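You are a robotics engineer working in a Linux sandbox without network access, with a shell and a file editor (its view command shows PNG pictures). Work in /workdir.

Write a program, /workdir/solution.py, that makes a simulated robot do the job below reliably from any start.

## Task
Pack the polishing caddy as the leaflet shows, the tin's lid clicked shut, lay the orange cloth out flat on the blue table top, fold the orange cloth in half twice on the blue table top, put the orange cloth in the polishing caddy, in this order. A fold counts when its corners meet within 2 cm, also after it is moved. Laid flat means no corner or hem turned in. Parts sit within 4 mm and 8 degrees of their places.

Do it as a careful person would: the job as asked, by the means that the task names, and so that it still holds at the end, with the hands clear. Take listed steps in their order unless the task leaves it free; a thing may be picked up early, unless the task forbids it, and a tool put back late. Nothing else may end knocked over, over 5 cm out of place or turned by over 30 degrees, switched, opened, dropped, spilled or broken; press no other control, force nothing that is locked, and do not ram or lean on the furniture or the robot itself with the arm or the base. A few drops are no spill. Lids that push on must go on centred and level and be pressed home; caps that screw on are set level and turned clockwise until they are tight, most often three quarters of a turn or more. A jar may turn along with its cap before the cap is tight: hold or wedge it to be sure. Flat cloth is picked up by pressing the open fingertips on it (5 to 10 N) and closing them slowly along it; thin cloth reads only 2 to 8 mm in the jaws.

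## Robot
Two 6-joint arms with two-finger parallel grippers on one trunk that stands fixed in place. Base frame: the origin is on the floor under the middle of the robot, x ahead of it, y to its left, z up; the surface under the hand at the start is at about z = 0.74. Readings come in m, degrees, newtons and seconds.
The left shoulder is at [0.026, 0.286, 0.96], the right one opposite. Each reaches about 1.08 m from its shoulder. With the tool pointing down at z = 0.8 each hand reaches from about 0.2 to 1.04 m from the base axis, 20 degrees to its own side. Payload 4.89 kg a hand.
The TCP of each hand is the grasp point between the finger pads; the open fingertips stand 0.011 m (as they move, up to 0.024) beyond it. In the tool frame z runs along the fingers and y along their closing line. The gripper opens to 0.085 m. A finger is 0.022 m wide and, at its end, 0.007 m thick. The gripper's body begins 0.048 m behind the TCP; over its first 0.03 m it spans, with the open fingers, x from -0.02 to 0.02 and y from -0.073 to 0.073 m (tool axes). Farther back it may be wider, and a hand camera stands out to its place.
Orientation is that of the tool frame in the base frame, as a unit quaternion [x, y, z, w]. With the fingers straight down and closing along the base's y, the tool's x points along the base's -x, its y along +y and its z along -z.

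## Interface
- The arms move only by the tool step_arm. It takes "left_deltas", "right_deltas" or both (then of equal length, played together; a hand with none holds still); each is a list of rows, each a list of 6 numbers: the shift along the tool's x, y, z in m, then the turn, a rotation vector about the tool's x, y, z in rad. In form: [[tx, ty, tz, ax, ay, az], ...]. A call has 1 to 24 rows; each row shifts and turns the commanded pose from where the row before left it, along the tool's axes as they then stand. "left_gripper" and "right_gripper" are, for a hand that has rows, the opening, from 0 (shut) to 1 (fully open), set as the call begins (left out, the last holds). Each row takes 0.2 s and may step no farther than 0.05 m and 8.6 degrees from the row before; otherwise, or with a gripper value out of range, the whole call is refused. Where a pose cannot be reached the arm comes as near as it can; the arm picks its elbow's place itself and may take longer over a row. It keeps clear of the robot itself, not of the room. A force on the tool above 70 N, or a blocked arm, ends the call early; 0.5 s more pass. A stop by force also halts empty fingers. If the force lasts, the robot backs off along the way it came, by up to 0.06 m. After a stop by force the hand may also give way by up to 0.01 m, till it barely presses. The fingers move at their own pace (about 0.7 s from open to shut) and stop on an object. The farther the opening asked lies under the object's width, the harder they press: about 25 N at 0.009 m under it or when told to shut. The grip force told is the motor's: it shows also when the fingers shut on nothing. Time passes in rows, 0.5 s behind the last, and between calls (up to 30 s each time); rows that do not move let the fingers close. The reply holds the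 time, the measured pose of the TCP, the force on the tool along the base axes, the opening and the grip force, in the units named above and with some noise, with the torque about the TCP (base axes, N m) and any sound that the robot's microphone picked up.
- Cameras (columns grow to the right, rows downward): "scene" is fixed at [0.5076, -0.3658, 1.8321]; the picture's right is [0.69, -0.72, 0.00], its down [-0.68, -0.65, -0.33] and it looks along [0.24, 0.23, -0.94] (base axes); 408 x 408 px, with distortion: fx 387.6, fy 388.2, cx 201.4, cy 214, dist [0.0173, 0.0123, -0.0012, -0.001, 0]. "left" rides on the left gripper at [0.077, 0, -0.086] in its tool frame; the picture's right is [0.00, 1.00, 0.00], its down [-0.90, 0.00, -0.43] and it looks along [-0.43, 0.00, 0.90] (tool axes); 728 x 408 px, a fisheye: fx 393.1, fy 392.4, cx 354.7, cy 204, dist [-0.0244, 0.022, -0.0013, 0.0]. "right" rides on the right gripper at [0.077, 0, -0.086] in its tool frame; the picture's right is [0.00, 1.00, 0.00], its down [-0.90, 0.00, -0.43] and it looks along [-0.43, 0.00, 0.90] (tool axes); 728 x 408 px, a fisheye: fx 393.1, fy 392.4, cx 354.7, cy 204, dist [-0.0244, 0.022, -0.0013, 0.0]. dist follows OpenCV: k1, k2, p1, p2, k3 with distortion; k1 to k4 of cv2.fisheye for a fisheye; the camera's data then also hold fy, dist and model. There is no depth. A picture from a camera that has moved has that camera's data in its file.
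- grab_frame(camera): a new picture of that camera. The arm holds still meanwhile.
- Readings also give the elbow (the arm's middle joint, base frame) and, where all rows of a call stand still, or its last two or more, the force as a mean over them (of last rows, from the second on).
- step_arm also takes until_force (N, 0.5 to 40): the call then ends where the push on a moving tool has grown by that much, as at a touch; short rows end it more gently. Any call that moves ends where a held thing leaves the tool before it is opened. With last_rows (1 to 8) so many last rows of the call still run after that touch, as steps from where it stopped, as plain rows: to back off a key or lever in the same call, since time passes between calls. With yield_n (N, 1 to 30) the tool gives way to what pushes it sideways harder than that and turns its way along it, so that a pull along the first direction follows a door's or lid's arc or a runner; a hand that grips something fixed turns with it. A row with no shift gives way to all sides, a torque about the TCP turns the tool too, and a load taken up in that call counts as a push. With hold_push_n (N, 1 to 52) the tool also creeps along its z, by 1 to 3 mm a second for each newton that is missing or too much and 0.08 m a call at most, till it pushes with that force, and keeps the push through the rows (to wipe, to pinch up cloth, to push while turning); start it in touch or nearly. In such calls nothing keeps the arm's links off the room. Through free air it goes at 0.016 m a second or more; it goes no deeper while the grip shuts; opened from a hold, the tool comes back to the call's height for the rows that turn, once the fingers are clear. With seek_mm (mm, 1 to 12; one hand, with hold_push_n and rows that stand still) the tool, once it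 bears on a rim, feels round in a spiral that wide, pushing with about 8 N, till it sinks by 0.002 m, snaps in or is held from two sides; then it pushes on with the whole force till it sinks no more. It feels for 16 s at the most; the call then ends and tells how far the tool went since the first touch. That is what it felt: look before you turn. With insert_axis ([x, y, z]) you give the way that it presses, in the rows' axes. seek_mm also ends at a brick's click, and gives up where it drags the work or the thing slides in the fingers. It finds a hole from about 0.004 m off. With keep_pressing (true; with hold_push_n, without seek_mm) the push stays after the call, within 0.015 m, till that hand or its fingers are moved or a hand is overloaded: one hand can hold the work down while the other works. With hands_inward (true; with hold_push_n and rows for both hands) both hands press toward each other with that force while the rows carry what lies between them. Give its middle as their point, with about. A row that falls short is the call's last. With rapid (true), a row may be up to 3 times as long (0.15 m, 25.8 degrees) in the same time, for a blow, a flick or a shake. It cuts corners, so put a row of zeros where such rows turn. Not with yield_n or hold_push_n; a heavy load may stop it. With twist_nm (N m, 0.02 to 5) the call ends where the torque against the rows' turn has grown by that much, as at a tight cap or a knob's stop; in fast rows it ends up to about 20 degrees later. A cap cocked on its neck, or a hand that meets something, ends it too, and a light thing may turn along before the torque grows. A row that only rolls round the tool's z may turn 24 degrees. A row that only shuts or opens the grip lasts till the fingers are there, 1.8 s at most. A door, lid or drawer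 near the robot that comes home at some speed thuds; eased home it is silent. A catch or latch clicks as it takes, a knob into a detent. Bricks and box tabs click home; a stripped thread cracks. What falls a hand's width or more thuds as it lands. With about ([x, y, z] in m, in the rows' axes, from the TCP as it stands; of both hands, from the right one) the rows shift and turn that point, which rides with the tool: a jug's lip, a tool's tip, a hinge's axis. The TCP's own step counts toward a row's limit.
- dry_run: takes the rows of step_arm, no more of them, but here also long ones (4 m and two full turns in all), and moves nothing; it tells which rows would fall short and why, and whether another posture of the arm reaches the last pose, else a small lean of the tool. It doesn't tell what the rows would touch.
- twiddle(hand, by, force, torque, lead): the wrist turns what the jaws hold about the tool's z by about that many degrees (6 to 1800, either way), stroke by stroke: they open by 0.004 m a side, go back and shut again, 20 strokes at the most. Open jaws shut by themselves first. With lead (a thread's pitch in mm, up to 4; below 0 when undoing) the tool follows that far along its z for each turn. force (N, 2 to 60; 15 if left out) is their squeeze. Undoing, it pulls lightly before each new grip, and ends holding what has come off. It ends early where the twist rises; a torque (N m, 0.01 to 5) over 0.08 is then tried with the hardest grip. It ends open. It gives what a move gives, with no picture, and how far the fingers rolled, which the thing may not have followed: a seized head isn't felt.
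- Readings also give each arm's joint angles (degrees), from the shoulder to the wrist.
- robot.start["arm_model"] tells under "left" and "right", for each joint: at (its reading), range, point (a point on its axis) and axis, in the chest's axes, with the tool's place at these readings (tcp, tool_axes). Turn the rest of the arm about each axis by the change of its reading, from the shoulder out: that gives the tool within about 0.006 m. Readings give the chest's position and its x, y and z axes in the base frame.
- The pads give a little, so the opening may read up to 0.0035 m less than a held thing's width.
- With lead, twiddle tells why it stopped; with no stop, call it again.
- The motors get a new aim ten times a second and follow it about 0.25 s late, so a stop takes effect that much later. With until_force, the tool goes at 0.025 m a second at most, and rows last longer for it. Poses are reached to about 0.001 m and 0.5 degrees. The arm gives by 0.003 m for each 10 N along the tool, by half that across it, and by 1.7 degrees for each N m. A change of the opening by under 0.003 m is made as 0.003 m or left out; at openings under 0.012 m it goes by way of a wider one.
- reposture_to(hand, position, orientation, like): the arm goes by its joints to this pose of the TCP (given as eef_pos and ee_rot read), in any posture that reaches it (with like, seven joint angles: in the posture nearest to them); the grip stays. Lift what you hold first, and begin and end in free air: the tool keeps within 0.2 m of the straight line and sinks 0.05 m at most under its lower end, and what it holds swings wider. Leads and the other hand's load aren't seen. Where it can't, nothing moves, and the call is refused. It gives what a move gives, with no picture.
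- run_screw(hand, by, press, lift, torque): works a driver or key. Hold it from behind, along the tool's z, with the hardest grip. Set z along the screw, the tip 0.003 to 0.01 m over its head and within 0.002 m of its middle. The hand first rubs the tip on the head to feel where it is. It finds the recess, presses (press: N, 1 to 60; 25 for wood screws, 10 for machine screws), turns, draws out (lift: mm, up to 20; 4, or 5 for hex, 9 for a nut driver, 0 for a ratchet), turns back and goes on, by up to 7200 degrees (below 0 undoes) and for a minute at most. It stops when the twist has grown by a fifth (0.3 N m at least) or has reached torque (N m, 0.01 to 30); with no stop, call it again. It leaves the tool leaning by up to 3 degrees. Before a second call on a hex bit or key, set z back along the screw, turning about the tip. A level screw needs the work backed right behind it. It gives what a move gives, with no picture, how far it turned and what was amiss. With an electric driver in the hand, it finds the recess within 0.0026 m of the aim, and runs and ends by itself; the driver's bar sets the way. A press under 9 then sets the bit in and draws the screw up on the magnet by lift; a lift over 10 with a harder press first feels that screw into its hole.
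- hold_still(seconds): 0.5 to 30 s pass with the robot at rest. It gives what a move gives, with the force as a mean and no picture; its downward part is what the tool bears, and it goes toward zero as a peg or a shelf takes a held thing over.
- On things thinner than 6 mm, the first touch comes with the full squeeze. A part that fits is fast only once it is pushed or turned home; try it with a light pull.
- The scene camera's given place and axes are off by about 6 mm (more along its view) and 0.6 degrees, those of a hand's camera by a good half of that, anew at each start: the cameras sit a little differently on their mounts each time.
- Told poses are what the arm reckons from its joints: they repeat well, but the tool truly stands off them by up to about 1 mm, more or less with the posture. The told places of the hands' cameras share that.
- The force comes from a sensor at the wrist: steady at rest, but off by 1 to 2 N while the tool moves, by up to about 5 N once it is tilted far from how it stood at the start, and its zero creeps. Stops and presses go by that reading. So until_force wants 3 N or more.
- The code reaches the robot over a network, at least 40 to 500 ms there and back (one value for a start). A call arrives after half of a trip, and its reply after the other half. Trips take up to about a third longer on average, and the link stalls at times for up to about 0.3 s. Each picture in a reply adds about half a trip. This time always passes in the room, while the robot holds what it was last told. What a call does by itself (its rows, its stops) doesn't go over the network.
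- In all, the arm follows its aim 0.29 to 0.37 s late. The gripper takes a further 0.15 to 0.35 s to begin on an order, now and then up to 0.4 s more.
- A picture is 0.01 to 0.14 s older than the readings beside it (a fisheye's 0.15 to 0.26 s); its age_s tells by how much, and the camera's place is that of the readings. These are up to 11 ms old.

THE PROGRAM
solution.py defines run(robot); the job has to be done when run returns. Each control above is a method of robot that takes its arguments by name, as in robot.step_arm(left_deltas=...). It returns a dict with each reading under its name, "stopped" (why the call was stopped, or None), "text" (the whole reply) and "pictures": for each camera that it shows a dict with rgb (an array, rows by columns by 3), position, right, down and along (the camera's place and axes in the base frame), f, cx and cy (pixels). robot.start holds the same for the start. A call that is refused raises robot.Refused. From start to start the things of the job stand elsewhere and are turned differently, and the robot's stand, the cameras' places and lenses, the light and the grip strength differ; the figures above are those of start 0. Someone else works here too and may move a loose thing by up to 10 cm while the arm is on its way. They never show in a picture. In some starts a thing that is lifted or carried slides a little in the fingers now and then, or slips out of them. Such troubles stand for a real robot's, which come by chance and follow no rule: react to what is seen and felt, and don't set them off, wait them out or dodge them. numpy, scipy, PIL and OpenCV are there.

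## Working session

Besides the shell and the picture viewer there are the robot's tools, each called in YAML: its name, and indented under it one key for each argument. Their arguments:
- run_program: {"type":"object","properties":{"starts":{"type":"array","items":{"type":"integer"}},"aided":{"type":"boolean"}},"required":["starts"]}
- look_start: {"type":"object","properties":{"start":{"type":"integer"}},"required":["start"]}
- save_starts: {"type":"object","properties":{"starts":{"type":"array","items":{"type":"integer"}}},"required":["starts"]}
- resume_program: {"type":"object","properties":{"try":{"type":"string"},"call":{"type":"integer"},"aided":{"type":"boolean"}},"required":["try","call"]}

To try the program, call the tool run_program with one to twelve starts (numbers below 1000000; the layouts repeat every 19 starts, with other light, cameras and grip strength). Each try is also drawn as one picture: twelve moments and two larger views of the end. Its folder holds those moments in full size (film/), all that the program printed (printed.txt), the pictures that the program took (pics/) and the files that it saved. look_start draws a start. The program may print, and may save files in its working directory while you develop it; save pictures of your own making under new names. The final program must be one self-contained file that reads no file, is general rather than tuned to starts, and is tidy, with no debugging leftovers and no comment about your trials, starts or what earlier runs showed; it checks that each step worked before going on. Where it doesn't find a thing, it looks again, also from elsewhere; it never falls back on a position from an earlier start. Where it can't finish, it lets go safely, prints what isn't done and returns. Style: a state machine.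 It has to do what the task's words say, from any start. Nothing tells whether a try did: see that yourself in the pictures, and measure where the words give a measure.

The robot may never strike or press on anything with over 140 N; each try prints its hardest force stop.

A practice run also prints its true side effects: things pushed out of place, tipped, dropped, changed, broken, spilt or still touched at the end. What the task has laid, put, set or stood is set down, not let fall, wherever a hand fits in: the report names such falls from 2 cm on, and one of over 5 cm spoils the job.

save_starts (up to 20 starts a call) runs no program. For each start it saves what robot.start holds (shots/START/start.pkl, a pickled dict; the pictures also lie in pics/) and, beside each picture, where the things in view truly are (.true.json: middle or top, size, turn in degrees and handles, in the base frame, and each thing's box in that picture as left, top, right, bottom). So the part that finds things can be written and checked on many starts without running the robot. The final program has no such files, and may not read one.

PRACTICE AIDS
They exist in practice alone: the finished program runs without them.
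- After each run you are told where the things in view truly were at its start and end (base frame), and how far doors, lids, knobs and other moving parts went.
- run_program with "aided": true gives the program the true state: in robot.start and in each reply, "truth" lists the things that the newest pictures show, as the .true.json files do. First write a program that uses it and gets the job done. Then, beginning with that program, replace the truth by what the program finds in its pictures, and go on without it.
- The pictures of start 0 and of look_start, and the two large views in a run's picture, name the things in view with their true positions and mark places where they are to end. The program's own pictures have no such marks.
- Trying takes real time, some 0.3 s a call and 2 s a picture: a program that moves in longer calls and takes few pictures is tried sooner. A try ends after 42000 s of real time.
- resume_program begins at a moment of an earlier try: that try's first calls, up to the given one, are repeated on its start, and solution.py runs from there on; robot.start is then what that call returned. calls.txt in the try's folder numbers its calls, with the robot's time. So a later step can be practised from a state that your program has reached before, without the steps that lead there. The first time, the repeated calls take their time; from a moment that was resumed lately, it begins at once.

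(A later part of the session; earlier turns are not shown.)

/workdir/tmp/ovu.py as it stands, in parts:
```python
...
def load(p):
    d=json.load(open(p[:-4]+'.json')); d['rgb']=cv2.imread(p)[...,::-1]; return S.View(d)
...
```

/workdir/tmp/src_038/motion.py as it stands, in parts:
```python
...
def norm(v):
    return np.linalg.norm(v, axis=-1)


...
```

View /workdir/tmp/m.png

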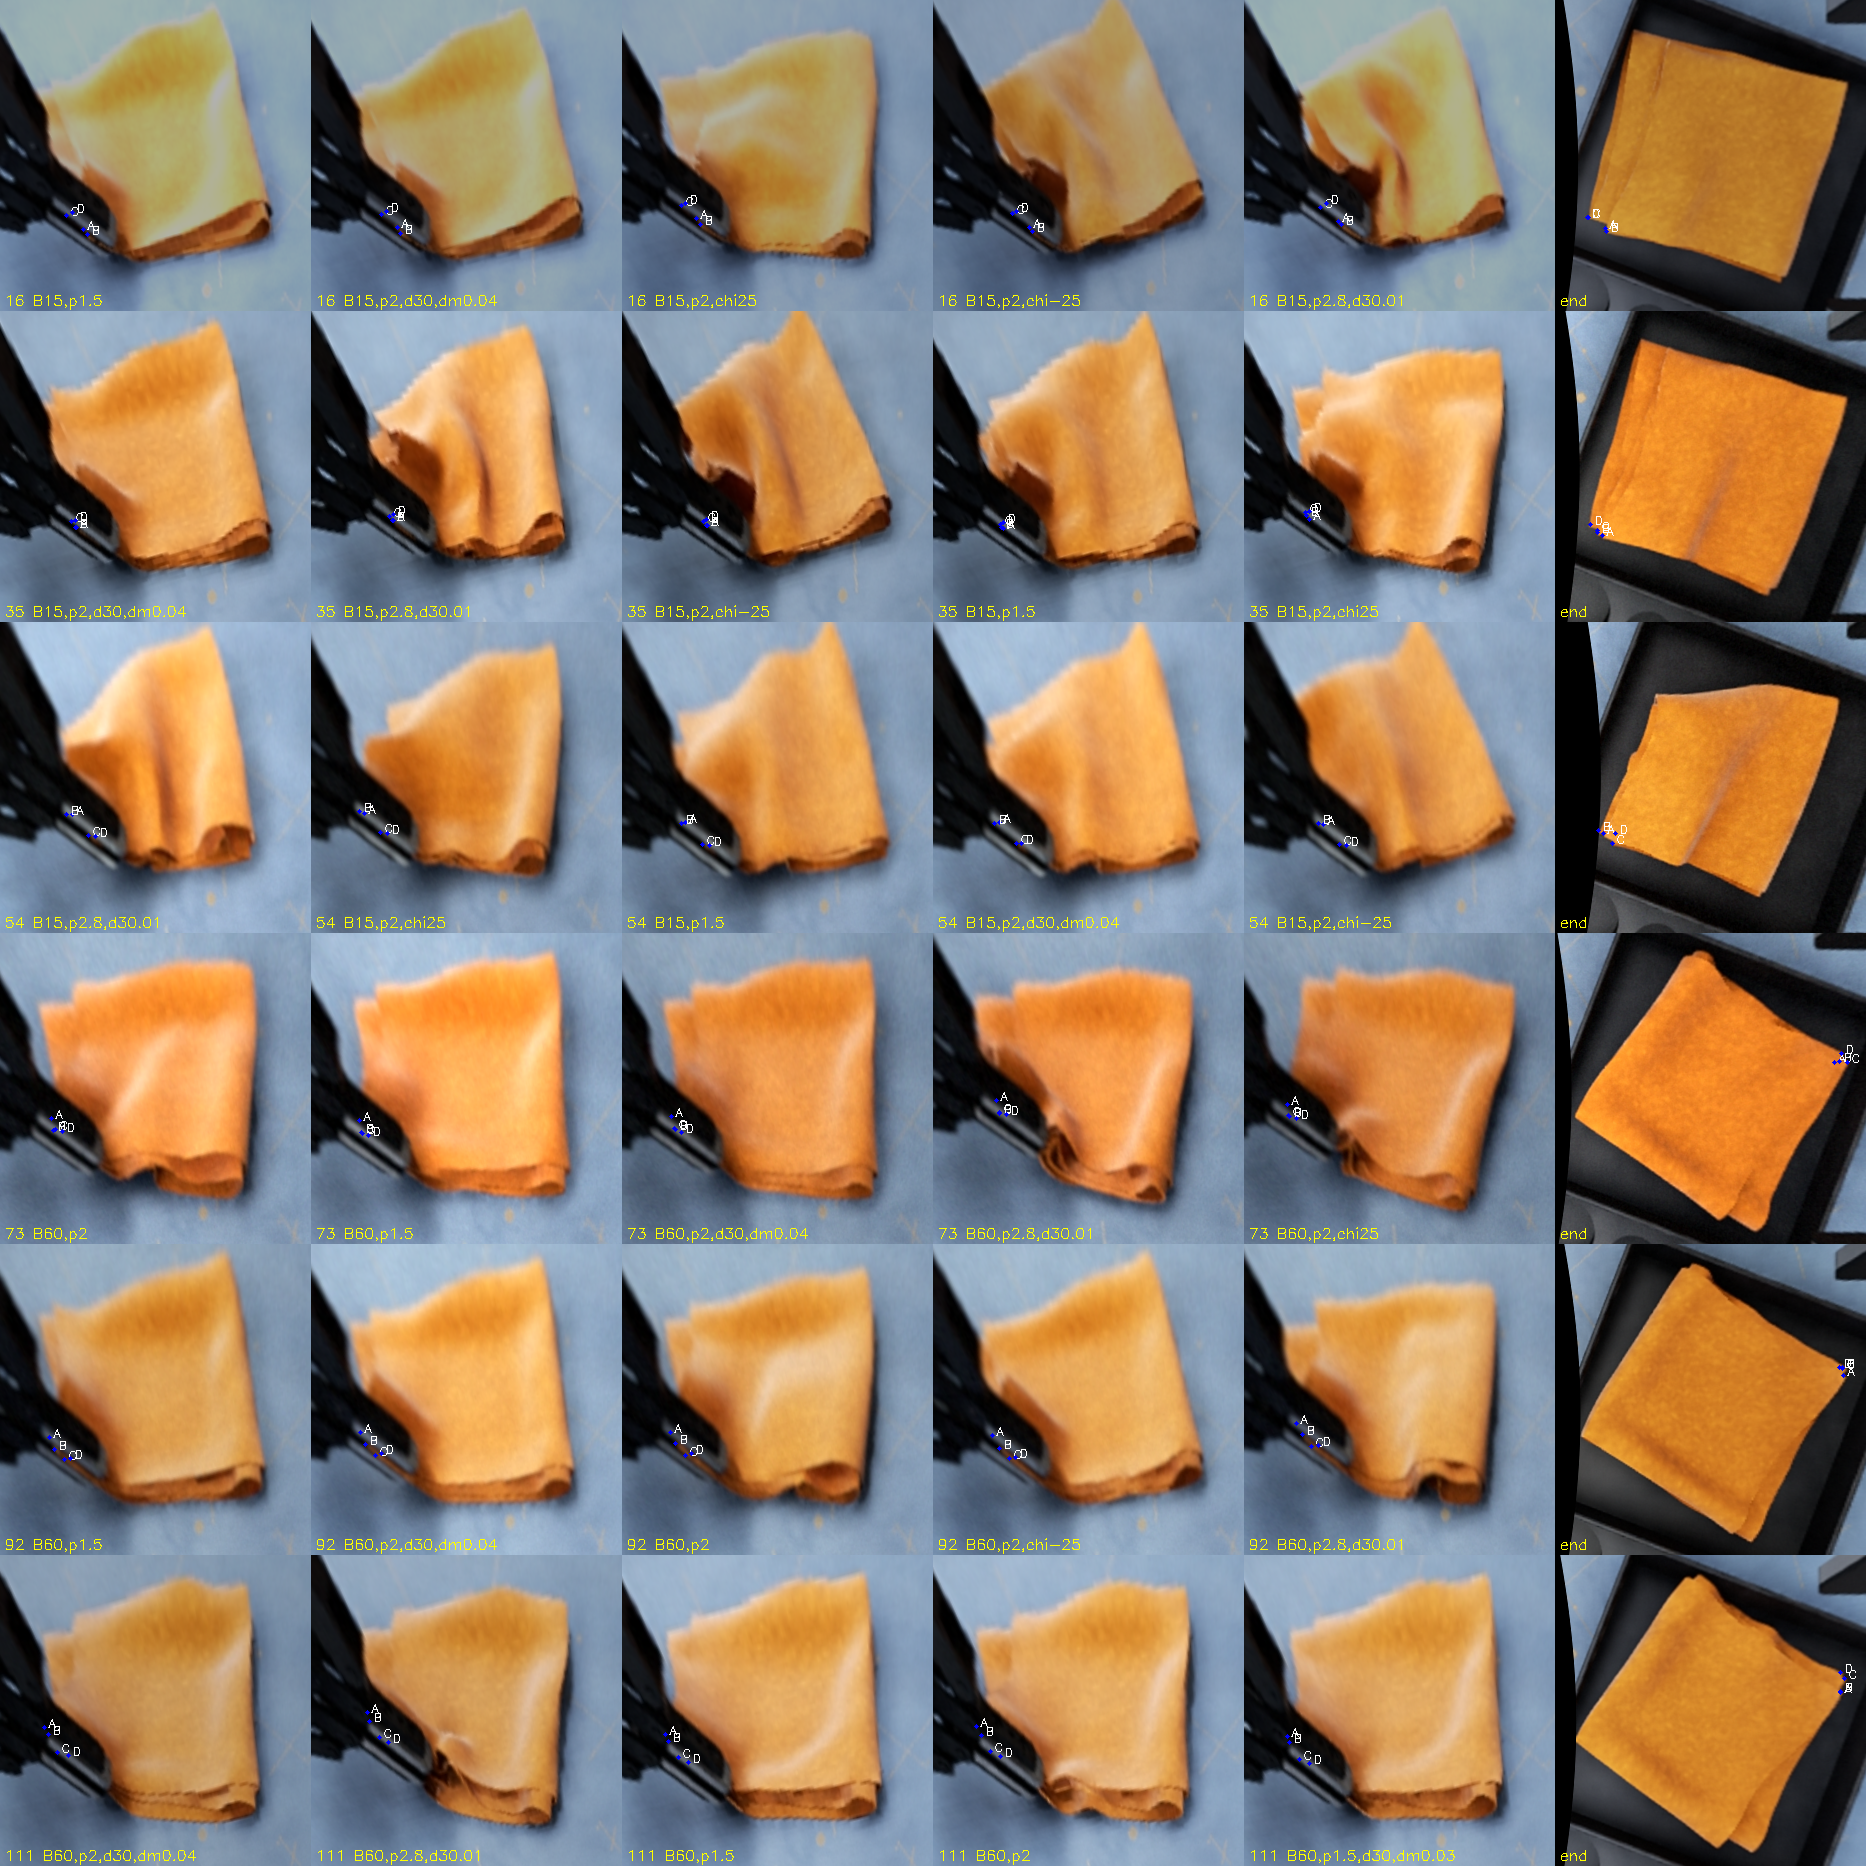

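View /workdir/tmp/m2.png

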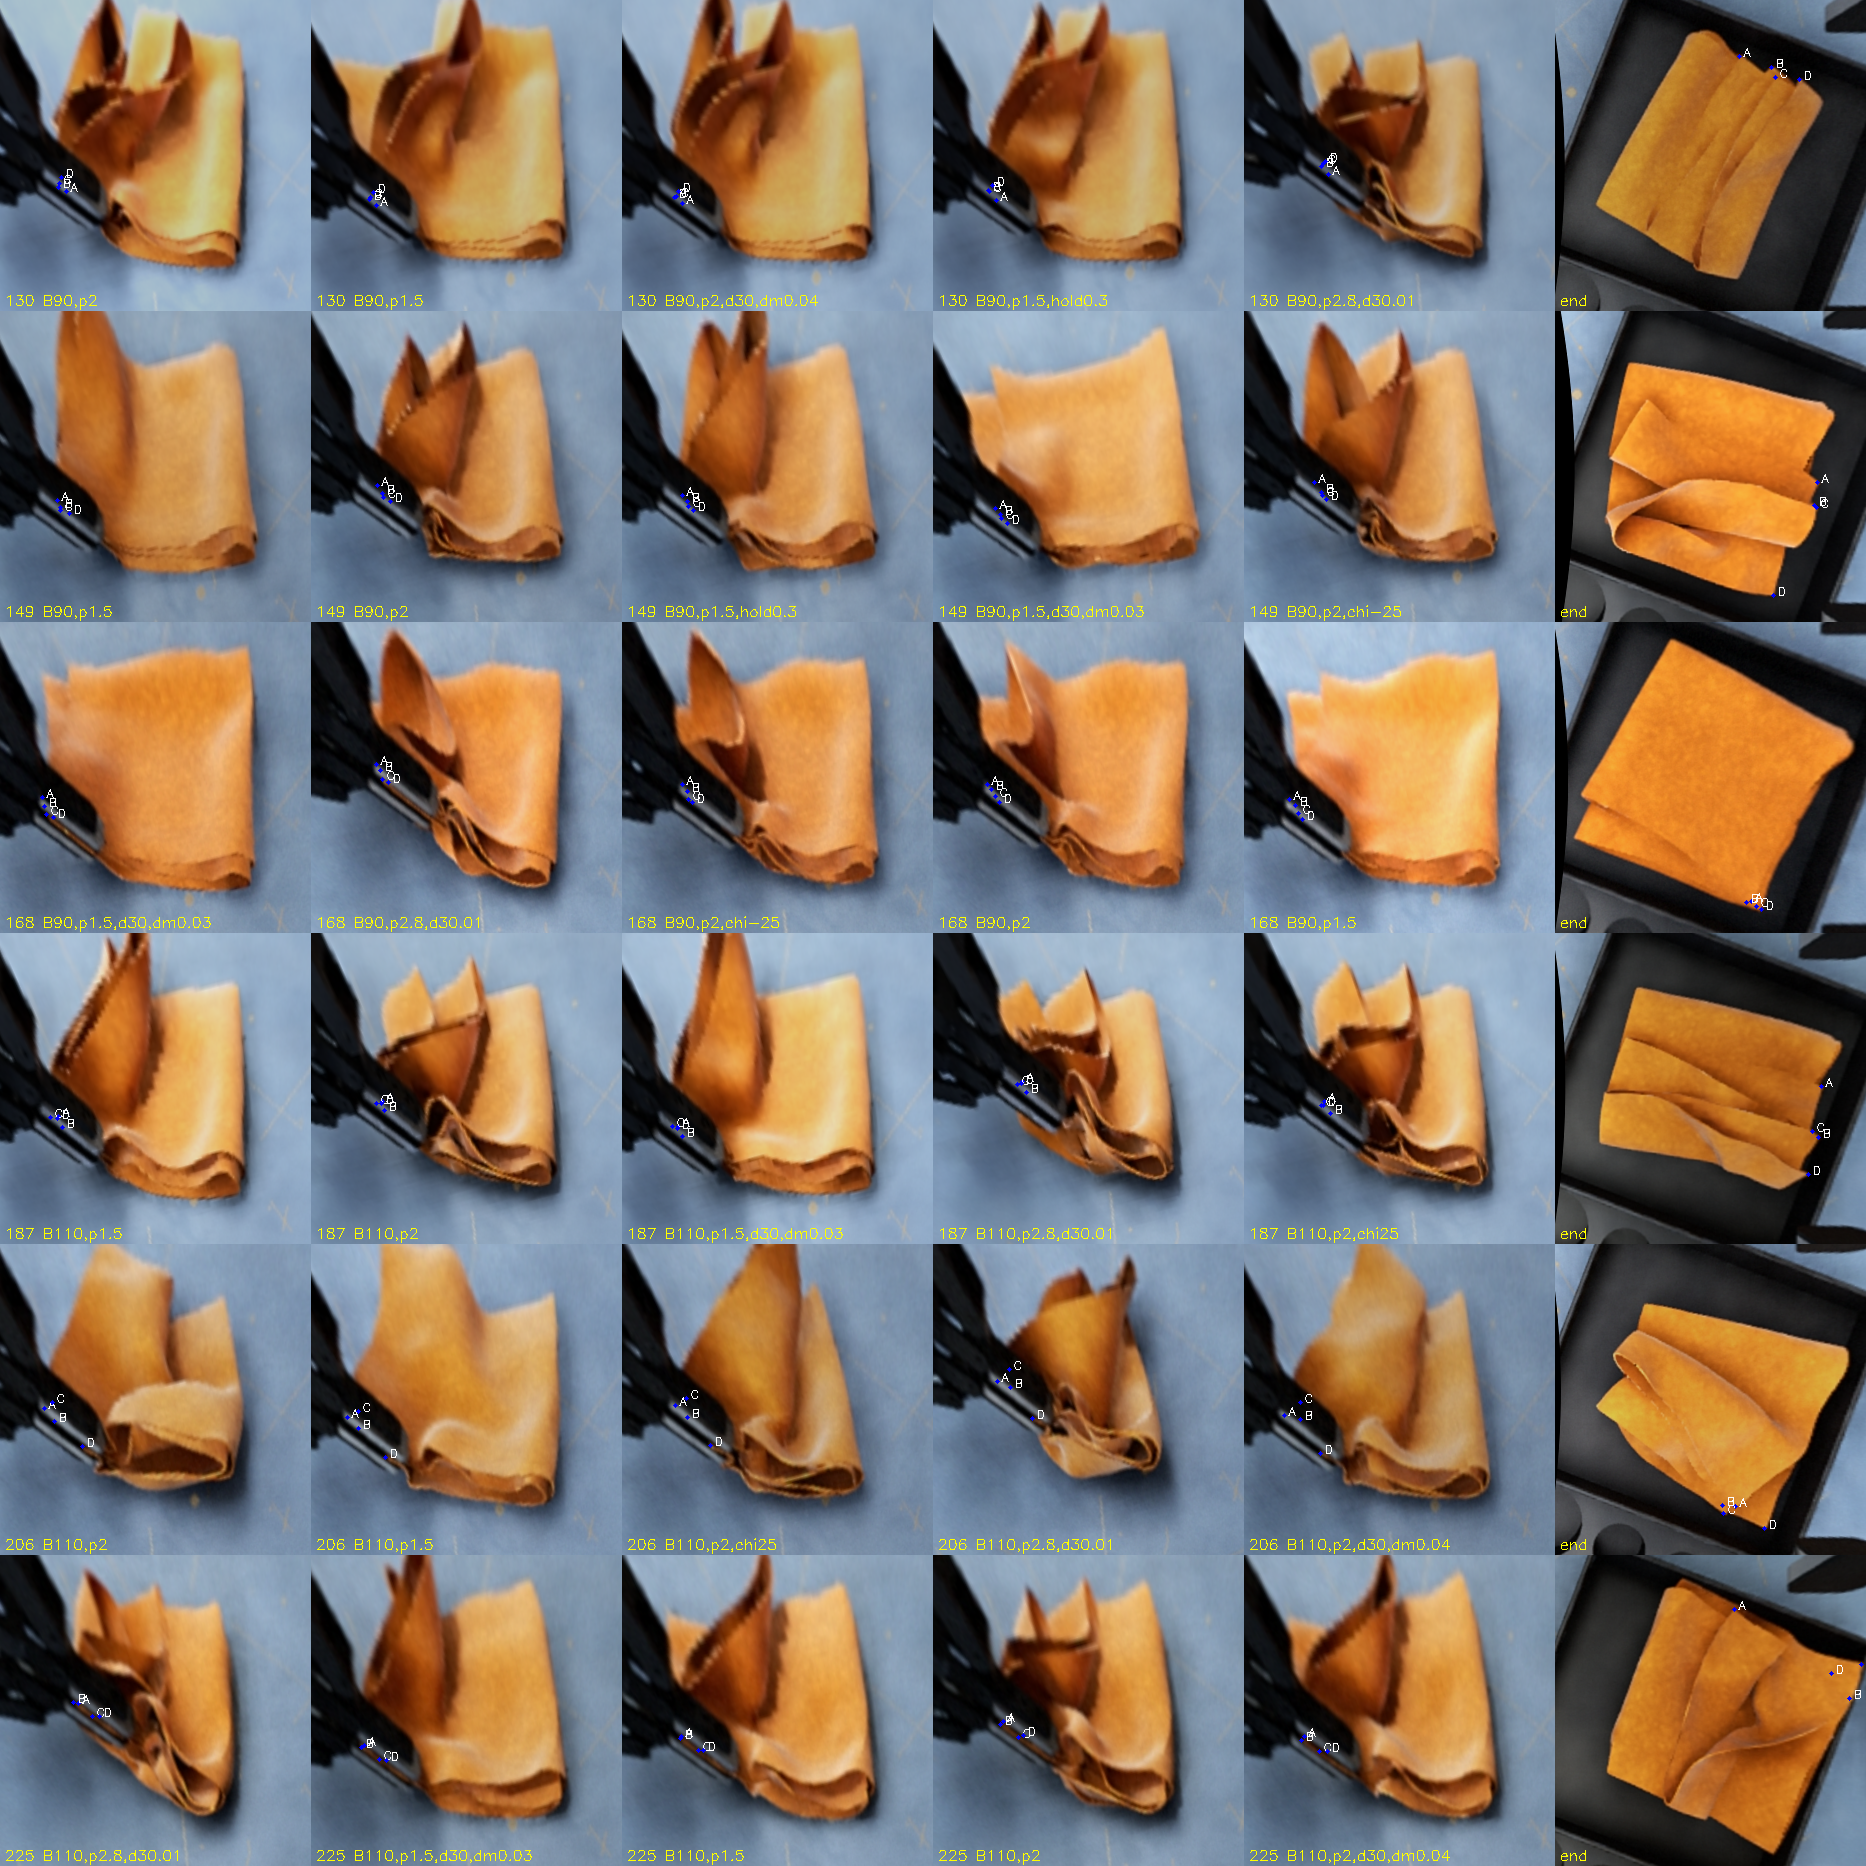

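```bash
cd /workdir && cat > an24.py <<'EOF'
"""corner offsets in the packet's own axes (u: toward the hem end, v: toward the spine), per stage"""
import sys,re,glob,numpy as np,pickle
for run in sys.argv[1:]:
  for d in sorted(glob.glob(f'runs/{run}_start*'),key=lambda s:int(s.split('start')[1])):
    out=[]
    for tag in ('fold_again','swing_packet','end','check_all'):
        P=sorted(glob.glob(f'{d}/p*_{tag}_*.pkl'),key=lambda s:int(re.search(r'/p(\d+)_',s)[1]))
        if not P: continue
        c=pickle.load(open(P[-1],'rb'))['all']['orange cloth']; C=np.array(c['own_corners']); w=C[:,:2].mean(0)-c['centre'][:2]; a=np.arctan2(w[1],w[0])+np.pi/4
        R=np.array([[np.cos(a),-np.sin(a)],[np.sin(a),np.cos(a)]]); q=(C[:,:2]-C[3,:2])@R*1000
        out.append(f"{tag[:5]} "+' '.join(f'{n}{x:+3.0f},{y:+3.0f}' for n,(x,y) in zip('ABC',q))+f" g{1000*max(np.linalg.norm(a-b) for a in C for b in C):3.0f}")
    print(d[5:].ljust(13),' | '.join(out))
EOF
python3 an24.py 041 037
```

```text
041_start16   fold_ A -9, -8 B-12,-13 C +3, -8 g 17 | swing A -9,-11 B-10,-13 C +3, -8 g 16 | end A-16, -4 B-17, -7 C -1, +0 g 19
041_start35   fold_ A -2, -7 B -2, -9 C +2, -7 g 10 | swing A -2, -9 B -1, -9 C +2, -7 g 10 | end A-12, -5 B -7, -4 C -7, -3 g 14
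041_start54   fold_ A+11, -4 B+14, -4 C +3, -8 g 15 | swing A+10, -4 B+13, -4 C +1, -8 g 14 | end A +9, -3 B+13, -2 C -0, -8 g 15
041_start73   fold_ A +2, -1 B +1, -9 C +5, -9 g 10 | swing A +1, -2 B +1, -8 C +4, -7 g  9 | end A -4,+12 B +0, +8 C +7, +5 g 14
041_start92   fold_ A+10, -3 B +7, -7 C +3, -7 g 12 | swing A +9, -1 B +7, -6 C +3, -5 g 10 | end A +4, +6 B +0, +0 C +1, +0 g  8
041_start111  fold_ A +7, -1 B +6, -4 C +4, -9 g 10 | swing A +7, -1 B +7, -4 C +4, -8 g  9 | end A +6,+15 B +7,+13 C +4, +3 g 17
041_start130  fold_ A -7, -9 B -1,-13 C +1,-10 g 19 | swing A -8,-12 B -0,-12 C +0,-10 g 14 | end A-26,-31 B-11,-15 C-14, -6 g 46
041_start149  fold_ A +2, -1 B +0, -6 C +3, -8 g  8 | swing A +1, -2 B +1, -6 C +3, -8 g  8 | end A-82,-51 B-67,-40 C-69,-31 g 97
041_start168  fold_ A +1, -1 B +0, -4 C +2, -8 g  8 | swing A +1, -2 B +2, -4 C +2, -8 g  9 | end A -3,+13 B -0,+15 C -1, +5 g 15
041_start187  fold_ A -5, -3 B -5,-10 C +2, -7 g 11 | swing A -5, -4 B -5,-10 C +3, -8 g 12 | end A-49,-45 B-20,-18 C-25,-16 g 70
041_start206  fold_ A+18, +3 B+14, -0 C+14,+12 g 19 | swing A+17, -0 B+13, -0 C+13,+11 g 18 | end A -2,+28 B +3,+35 C +8,+31 g 35
041_start225  fold_ A -1, -8 B -3,-11 C +3, -8 g 13 | swing A +8, -7 B+11, -7 C +4, -7 g 13 | end A-95,-18 B -3,+24 C +0, -3 g103
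037_start16   fold_ A +5, -1 B +7, -3 C +1,-11 g 12 | swing A +4, -1 B +7, -3 C +1,-10 g 11 | end A +8,+12 B+11,+10 C +3, -2 g 15
037_start35   fold_ A -5, -9 B-14,-15 C +2, -7 g 22 | swing A -4,-12 B-15,-16 C +2, -7 g 22 | end A -7,-12 B-19,-11 C -0, -2 g 22
037_start54   fold_ A+10, -2 B +9, -5 C +3, -7 g 11 | swing A +9, -3 B +8, -5 C +2, -7 g 10
037_start73   fold_ A +7, -1 B +7, -4 C +3, -8 g  9 | swing A+13, -3 B+22, +3 C +1, -7 g 23 | end A+11, -3 B+22, -1 C +4, -7 g 22
037_start92   fold_ A +4, -5 B +4, -8 C +3, -8 g  9 | swing A +3, -5 B +4, -7 C +3, -7 g  8 | end A +2, -4 B +2, -6 C +1, -9 g  9
037_start111  fold_ A +8, -6 B +5,-12 C +3,-10 g 13 | swing A +7, -7 B +7,-11 C +3, -9 g 13 | end A +9, +2 B +8, -3 C +4, -2 g 10
037_start130  fold_ A +3, -7 B +5,-10 C +1, -9 g 12 | swing A +4, -6 B +6, -9 C +2, -8 g 11 | end A+11, +2 B+15, +1 C +7, -2 g 15
037_start149  fold_ A +0, -4 B -2,-10 C +2, -8 g 11 | swing A -1, -5 B -2,-11 C +2, -8 g 11 | end A +1, +2 B +4, -1 C +5, -2 g  6
037_start168  fold_ A +1, -3 B +2, -6 C +2, -9 g  9 | swing A +1, -2 B +1, -5 C +2, -7 g  9 | end A-10, +3 B -7, +0 C -8, -5 g 11
037_start187  fold_ A +1, -3 B +0, -9 C +2, -6 g 10 | swing A +6, -5 B+14, -4 C +0, -6 g 15 | end A -3, -5 B +8, -4 C -8, -6 g 16
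037_start206  fold_ A -5, -5 B -3,-10 C +2, -9 g 11 | swing A -5, -6 B -1,-11 C +3,-10 g 11 | end A -4, -1 B +4, +1 C +6, -2 g 11
037_start225  fold_ A +4, -9 B +7,-11 C +2,-11 g 13 | swing A +3, -9 B +7, -9 C +2,-10 g 11 | end A +4, -1 B +8, -0 C +5, -2 g  9
```

```bash
cd /workdir && cat an23.py; python3 an23.py 041 | cut -c1-10,200-; sed -n '/== fold_again/,/== swing/p' runs/041_start16/log.txt | cut -c1-210
```

```text
"""per try: variant, top-bottom offset (along the strip, across) and max gap at each stage"""
import sys,glob,re,ast,numpy as np
own=lambda l:np.array(ast.literal_eval(re.search(r'own (\[\[.*?\]\])',l)[1]),float)
gap=lambda C:int(max(np.linalg.norm(a-b) for a in C for b in C))
def block(L,name,last=False):
    k=[i for i,l in enumerate(L) if l.startswith('== '+name)]
    if not k: return []
    k=k[-1 if last else 0]; e=next((i for i in range(k+1,len(L)) if L[i].startswith('== ')),len(L)); return L[k:e]
for r in sys.argv[1:]:
  for f in sorted(glob.glob(f'runs/{r}_start*/log.txt'),key=lambda f:int(re.search(r'start(\d+)',f)[1])):
    L=open(f).read().split('\n'); var=L[0][4:] if L[0].startswith('VAR') else ''
    cl=lambda B:[l for l in B if 'CLOTH own' in l or 'END own' in l]
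    try:
        S=own(cl(block(L,'pull_strip',1))[-1]); o=np.argsort(S[:,0]); n,fa=o[:2],o[2:]; n=n[np.argsort(S[n,2])]; fa=fa[np.argsort(S[fa,2])]
        B=block(L,'fold_again',1); F=own(cl(B)[-1]); top=re.search(r'top ([\d.]+)',cl(B)[-1])[1]
        W=own(cl(block(L,'swing_packet',1))[-1]); E=own(cl(L)[-1])
        c=[own(B[i+1]) for i,l in enumerate(B[:-1]) if 'clamp_overhang' in l and B[i+1].startswith('  c own')]
        d=lambda C:(C[n].mean(0)-C[fa].mean(0))[:2]; R=np.array([[np.cos(1.83),np.sin(1.83)],[-np.sin(1.83),np.cos(1.83)]]).T
        print(f[5:-8].replace('_start','/').ljust(8),var,'z',S[n,2].astype(int),'push',(c[0]-S)[n,1].astype(int),'| fold2',d(F).round(),'g',gap(F),'moved',(F[fa]-S[fa]).mean(0)[:2].round(),'top',top,'| swing',(R@d(W)).round(),'g',gap(W),'| end g',gap(E))
    except Exception as e: print(f,var,'incomplete',repr(e))
041/16   {ld2 [-12.  -5.] g 17 moved [-1. -3.] top 0.765 | swing [-11.  -8.] g 16 | end g 18
041/35   {ld2 [-4. -4.] g 9 moved [-2. -2.] top 0.764 | swing [-3. -6.] g 9 | end g 13
041/54   {ld2 [11. -0.] g 15 moved [-0. -0.] top 0.767 | swing [11. -1.] g 13 | end g 14
041/73   {] g 10 moved [-0. -2.] top 0.772 | swing [-1. -1.] g 9 | end g 14
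041/92   {.] g 11 moved [-2. -0.] top 0.768 | swing [ 7. -0.] g 9 | end g 8
041/111  {ld2 [5. 1.] g 9 moved [-2. -4.] top 0.768 | swing [5. 2.] g 9 | end g 16
041/130  { -6.] g 18 moved [-2. -3.] top 0.765 | swing [-4. -7.] g 14 | end g 45
041/149  {0.] g 8 moved [ 0. -2.] top 0.766 | swing [0. 0.] g 8 | end g 96
041/168  {.] g 8 moved [-2. -4.] top 0.762 | swing [1. 1.] g 8 | end g 15
041/187  {-6. -2.] g 11 moved [-2. -4.] top 0.763 | swing [-6. -4.] g 11 | end g 70
041/206  {. -4.] g 18 moved [14. 21.] top 0.763 | swing [ 8. -6.] g 17 | end g 35
041/225  { | fold2 [-4. -6.] g 13 moved [8. 2.] top 0.779 | swing [ 7. -3.] g 12 | end g 102
== fold_again  call 68
   . margin 0.0179
#69 t162.0 hop 23 {'right_gripper': 0.89, 'left_gripper': 0.89} l [0.4388, 0.347, 0.9305] F[-0.7, -3.6, 0.8] w0.0764 r [0.4367, 0.1477, 0.9305] F[-1.8, -0.9, -0.5] w0.0764
  c own [[440, 168, 729], [438, 168, 734], [751, 161, 745], [749, 169, 743]] open 0.51 top 0.756 gap 313
#70 t164.6 hop 8 {} l [0.4384, 0.3461, 0.7499] F[-0.3, -3.2, 0.6] w0.0764 r [0.4365, 0.1477, 0.7497] F[-2.0, -0.4, -1.1] w0.0764
  c own [[440, 168, 729], [438, 168, 734], [751, 161, 745], [749, 169, 743]] open 0.51 top 0.756 gap 313
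#71 t166.6 clamp_overhang 5 {} l [0.4431, 0.2963, 0.7498] F[-0.8, -3.1, 0.5] w0.0764 r [0.4411, 0.1974, 0.7492] F[-2.0, -1.2, -0.9] w0.0764
  c own [[440, 168, 729], [438, 168, 734], [751, 161, 745], [749, 169, 743]] open 0.51 top 0.756 gap 313
#72 t168.7 clamp_overhang 5 {} l [0.4431, 0.2962, 0.7879] F[-0.9, -3.8, 0.5] w0.0764 r [0.4416, 0.1978, 0.7883] F[-1.2, -0.6, -2.2] w0.0764
  c own [[440, 173, 764], [440, 173, 766], [751, 161, 745], [749, 169, 743]] open 0.51 top 0.766 gap 311
#73 t170.6 clamp_overhang 1 {'right_gripper': 0.49, 'left_gripper': 0.49} l [0.4418, 0.3125, 0.7784] F[-0.4, -3.4, 0.6] w0.0424 r [0.4399, 0.1815, 0.779] F[-2.1, -0.3, -1.6] w0.0424
  c own [[441, 184, 765], [442, 182, 771], [752, 161, 745], [749, 169, 743]] open 0.51 top 0.771 gap 312
#74 t172.5 clamp_overhang 1 {'right_gripper': 0.31, 'left_gripper': 0.31} l [0.4412, 0.3183, 0.7733] F[-0.7, -3.5, 1.0] w0.0265 r [0.439, 0.1753, 0.7732] F[-1.3, -0.6, -1.0] w0.0265
  c own [[440, 183, 765], [441, 181, 770], [752, 161, 745], [749, 169, 743]] open 0.51 top 0.77 gap 313
#75 t174.4 clamp_overhang 1 {'right_gripper': 0.15, 'left_gripper': 0.15} l [0.44, 0.3224, 0.768] F[-0.5, -3.5, 0.9] w0.0132 r [0.4387, 0.1712, 0.7681] F[-2.2, -0.4, -0.9] w0.0132
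  c own [[440, 182, 764], [440, 180, 768], [752, 161, 745], [749, 169, 743]] open 0.51 top 0.768 gap 313
#76 t176.4 clamp_overhang 1 {'right_gripper': 0.0, 'left_gripper': 0.0} l [0.4402, 0.3255, 0.7635] F[-1.2, -3.5, 0.8] w0.002 r [0.4384, 0.1687, 0.7643] F[-2.2, -1.4, 0.1] w0.0024
  c own [[438, 176, 758], [439, 173, 761], [752, 161, 745], [749, 169, 743]] open 0.51 top 0.761 gap 314
#77 t177.8 clamp_overhang 2 {} l [0.4402, 0.3255, 0.7635] F[-0.8, -3.7, 0.8] w0.002 r [0.4384, 0.1686, 0.7642] F[-2.0, -1.4, 0.1] w0.0024
  c own [[438, 176, 758], [439, 173, 761], [752, 161, 745], [749, 169, 743]] open 0.51 top 0.761 gap 314
#78 t183.7 fold_again 24 {} l [0.755, 0.3234, 0.7701] F[-1.0, -7.7, 0.8] w0.002 r [0.733, 0.1599, 0.7706] F[-0.8, 4.4, 0.2] w0.0024
  c own [[736, 167, 765], [730, 163, 766], [750, 158, 744], [748, 166, 742]] open 0.26 top 0.767 gap 30
#79 t185.2 unclamp 2 {'left_gripper': 0.21, 'right_gripper': 0.21} l [0.7545, 0.3205, 0.7769] F[0.3, -2.9, 0.6] w0.0181 r [0.7321, 0.1637, 0.7767] F[-1.6, -0.1, -0.7] w0.0183
  c own [[738, 167, 766], [729, 162, 767], [750, 158, 744], [748, 166, 742]] open 0.27 top 0.767 gap 31
#80 t187.0 fold_again 4 {} l [0.7585, 0.362, 0.7768] F[-0.1, -2.7, 0.5] w0.0181 r [0.7365, 0.1221, 0.7768] F[-2.1, 0.0, -0.9] w0.0183
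  c own [[738, 159, 749], [735, 155, 744], [750, 158, 742], [748, 166, 741]] open 0.27 top 0.765 gap 17
#81 t188.4 fold_again 2 {} l [0.7582, 0.3618, 0.8671] F[-0.4, -2.8, 0.6] w0.0181 r [0.7365, 0.1222, 0.8663] F[-1.9, -0.6, -0.7] w0.0183
  c own [[738, 159, 749], [735, 155, 744], [750, 158, 742], [748, 166, 741]] open 0.27 top 0.765 gap 17
#82 t189.9 hop 2 {} r [0.7366, 0.122, 0.9298] F[-1.3, -0.2, -0.9] w0.0183
  c own [[738, 159, 749], [735, 155, 744], [750, 158, 742], [748, 166, 741]] open 0.27 top 0.765 gap 17
#83 t193.5 hop 13 {'right_gripper': 1.0} r [0.4988, -0.4494, 0.9998] F[0.4, 0.3, -0.4] w0.0853
  c own [[738, 159, 749], [735, 155, 744], [750, 158, 742], [748, 166, 741]] open 0.27 top 0.765 gap 17
#84 t194.9 hop 2 {} l [0.7588, 0.3619, 0.93] F[-0.2, -3.6, 0.4] w0.0181
  c own [[738, 159, 749], [735, 155, 744], [750, 158, 742], [748, 166, 741]] open 0.27 top 0.765 gap 17
#85 t198.5 hop 13 {'left_gripper': 1.0} l [0.6766, 0.205, 0.995] F[0.3, -0.2, -0.1] w0.0848
  c own [[738, 159, 749], [735, 155, 744], [750, 158, 742], [748, 166, 741]] open 0.27 top 0.765 gap 17
#87 pic p06_fold_again_l
   caddy [0.789, -0.351, 21.0] err [0.0, 0.0] 0.0
   seen [[747, 159], [771, 320], [613, 338], [592, 173]] area 0.0261 edge 0.46 shape 2
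   err [[-3.3, 1.3], [-0.3, 1.8], [-3.8, 8.8], [1.2, 1.8]]
   CLOTH own [[738, 159, 749], [735, 155, 744], [750, 158, 742], [748, 166, 741]] open 0.27 top 0.765 gap 17
   -> swing_packet cpu 0.3
== swing_packet  call 87
```

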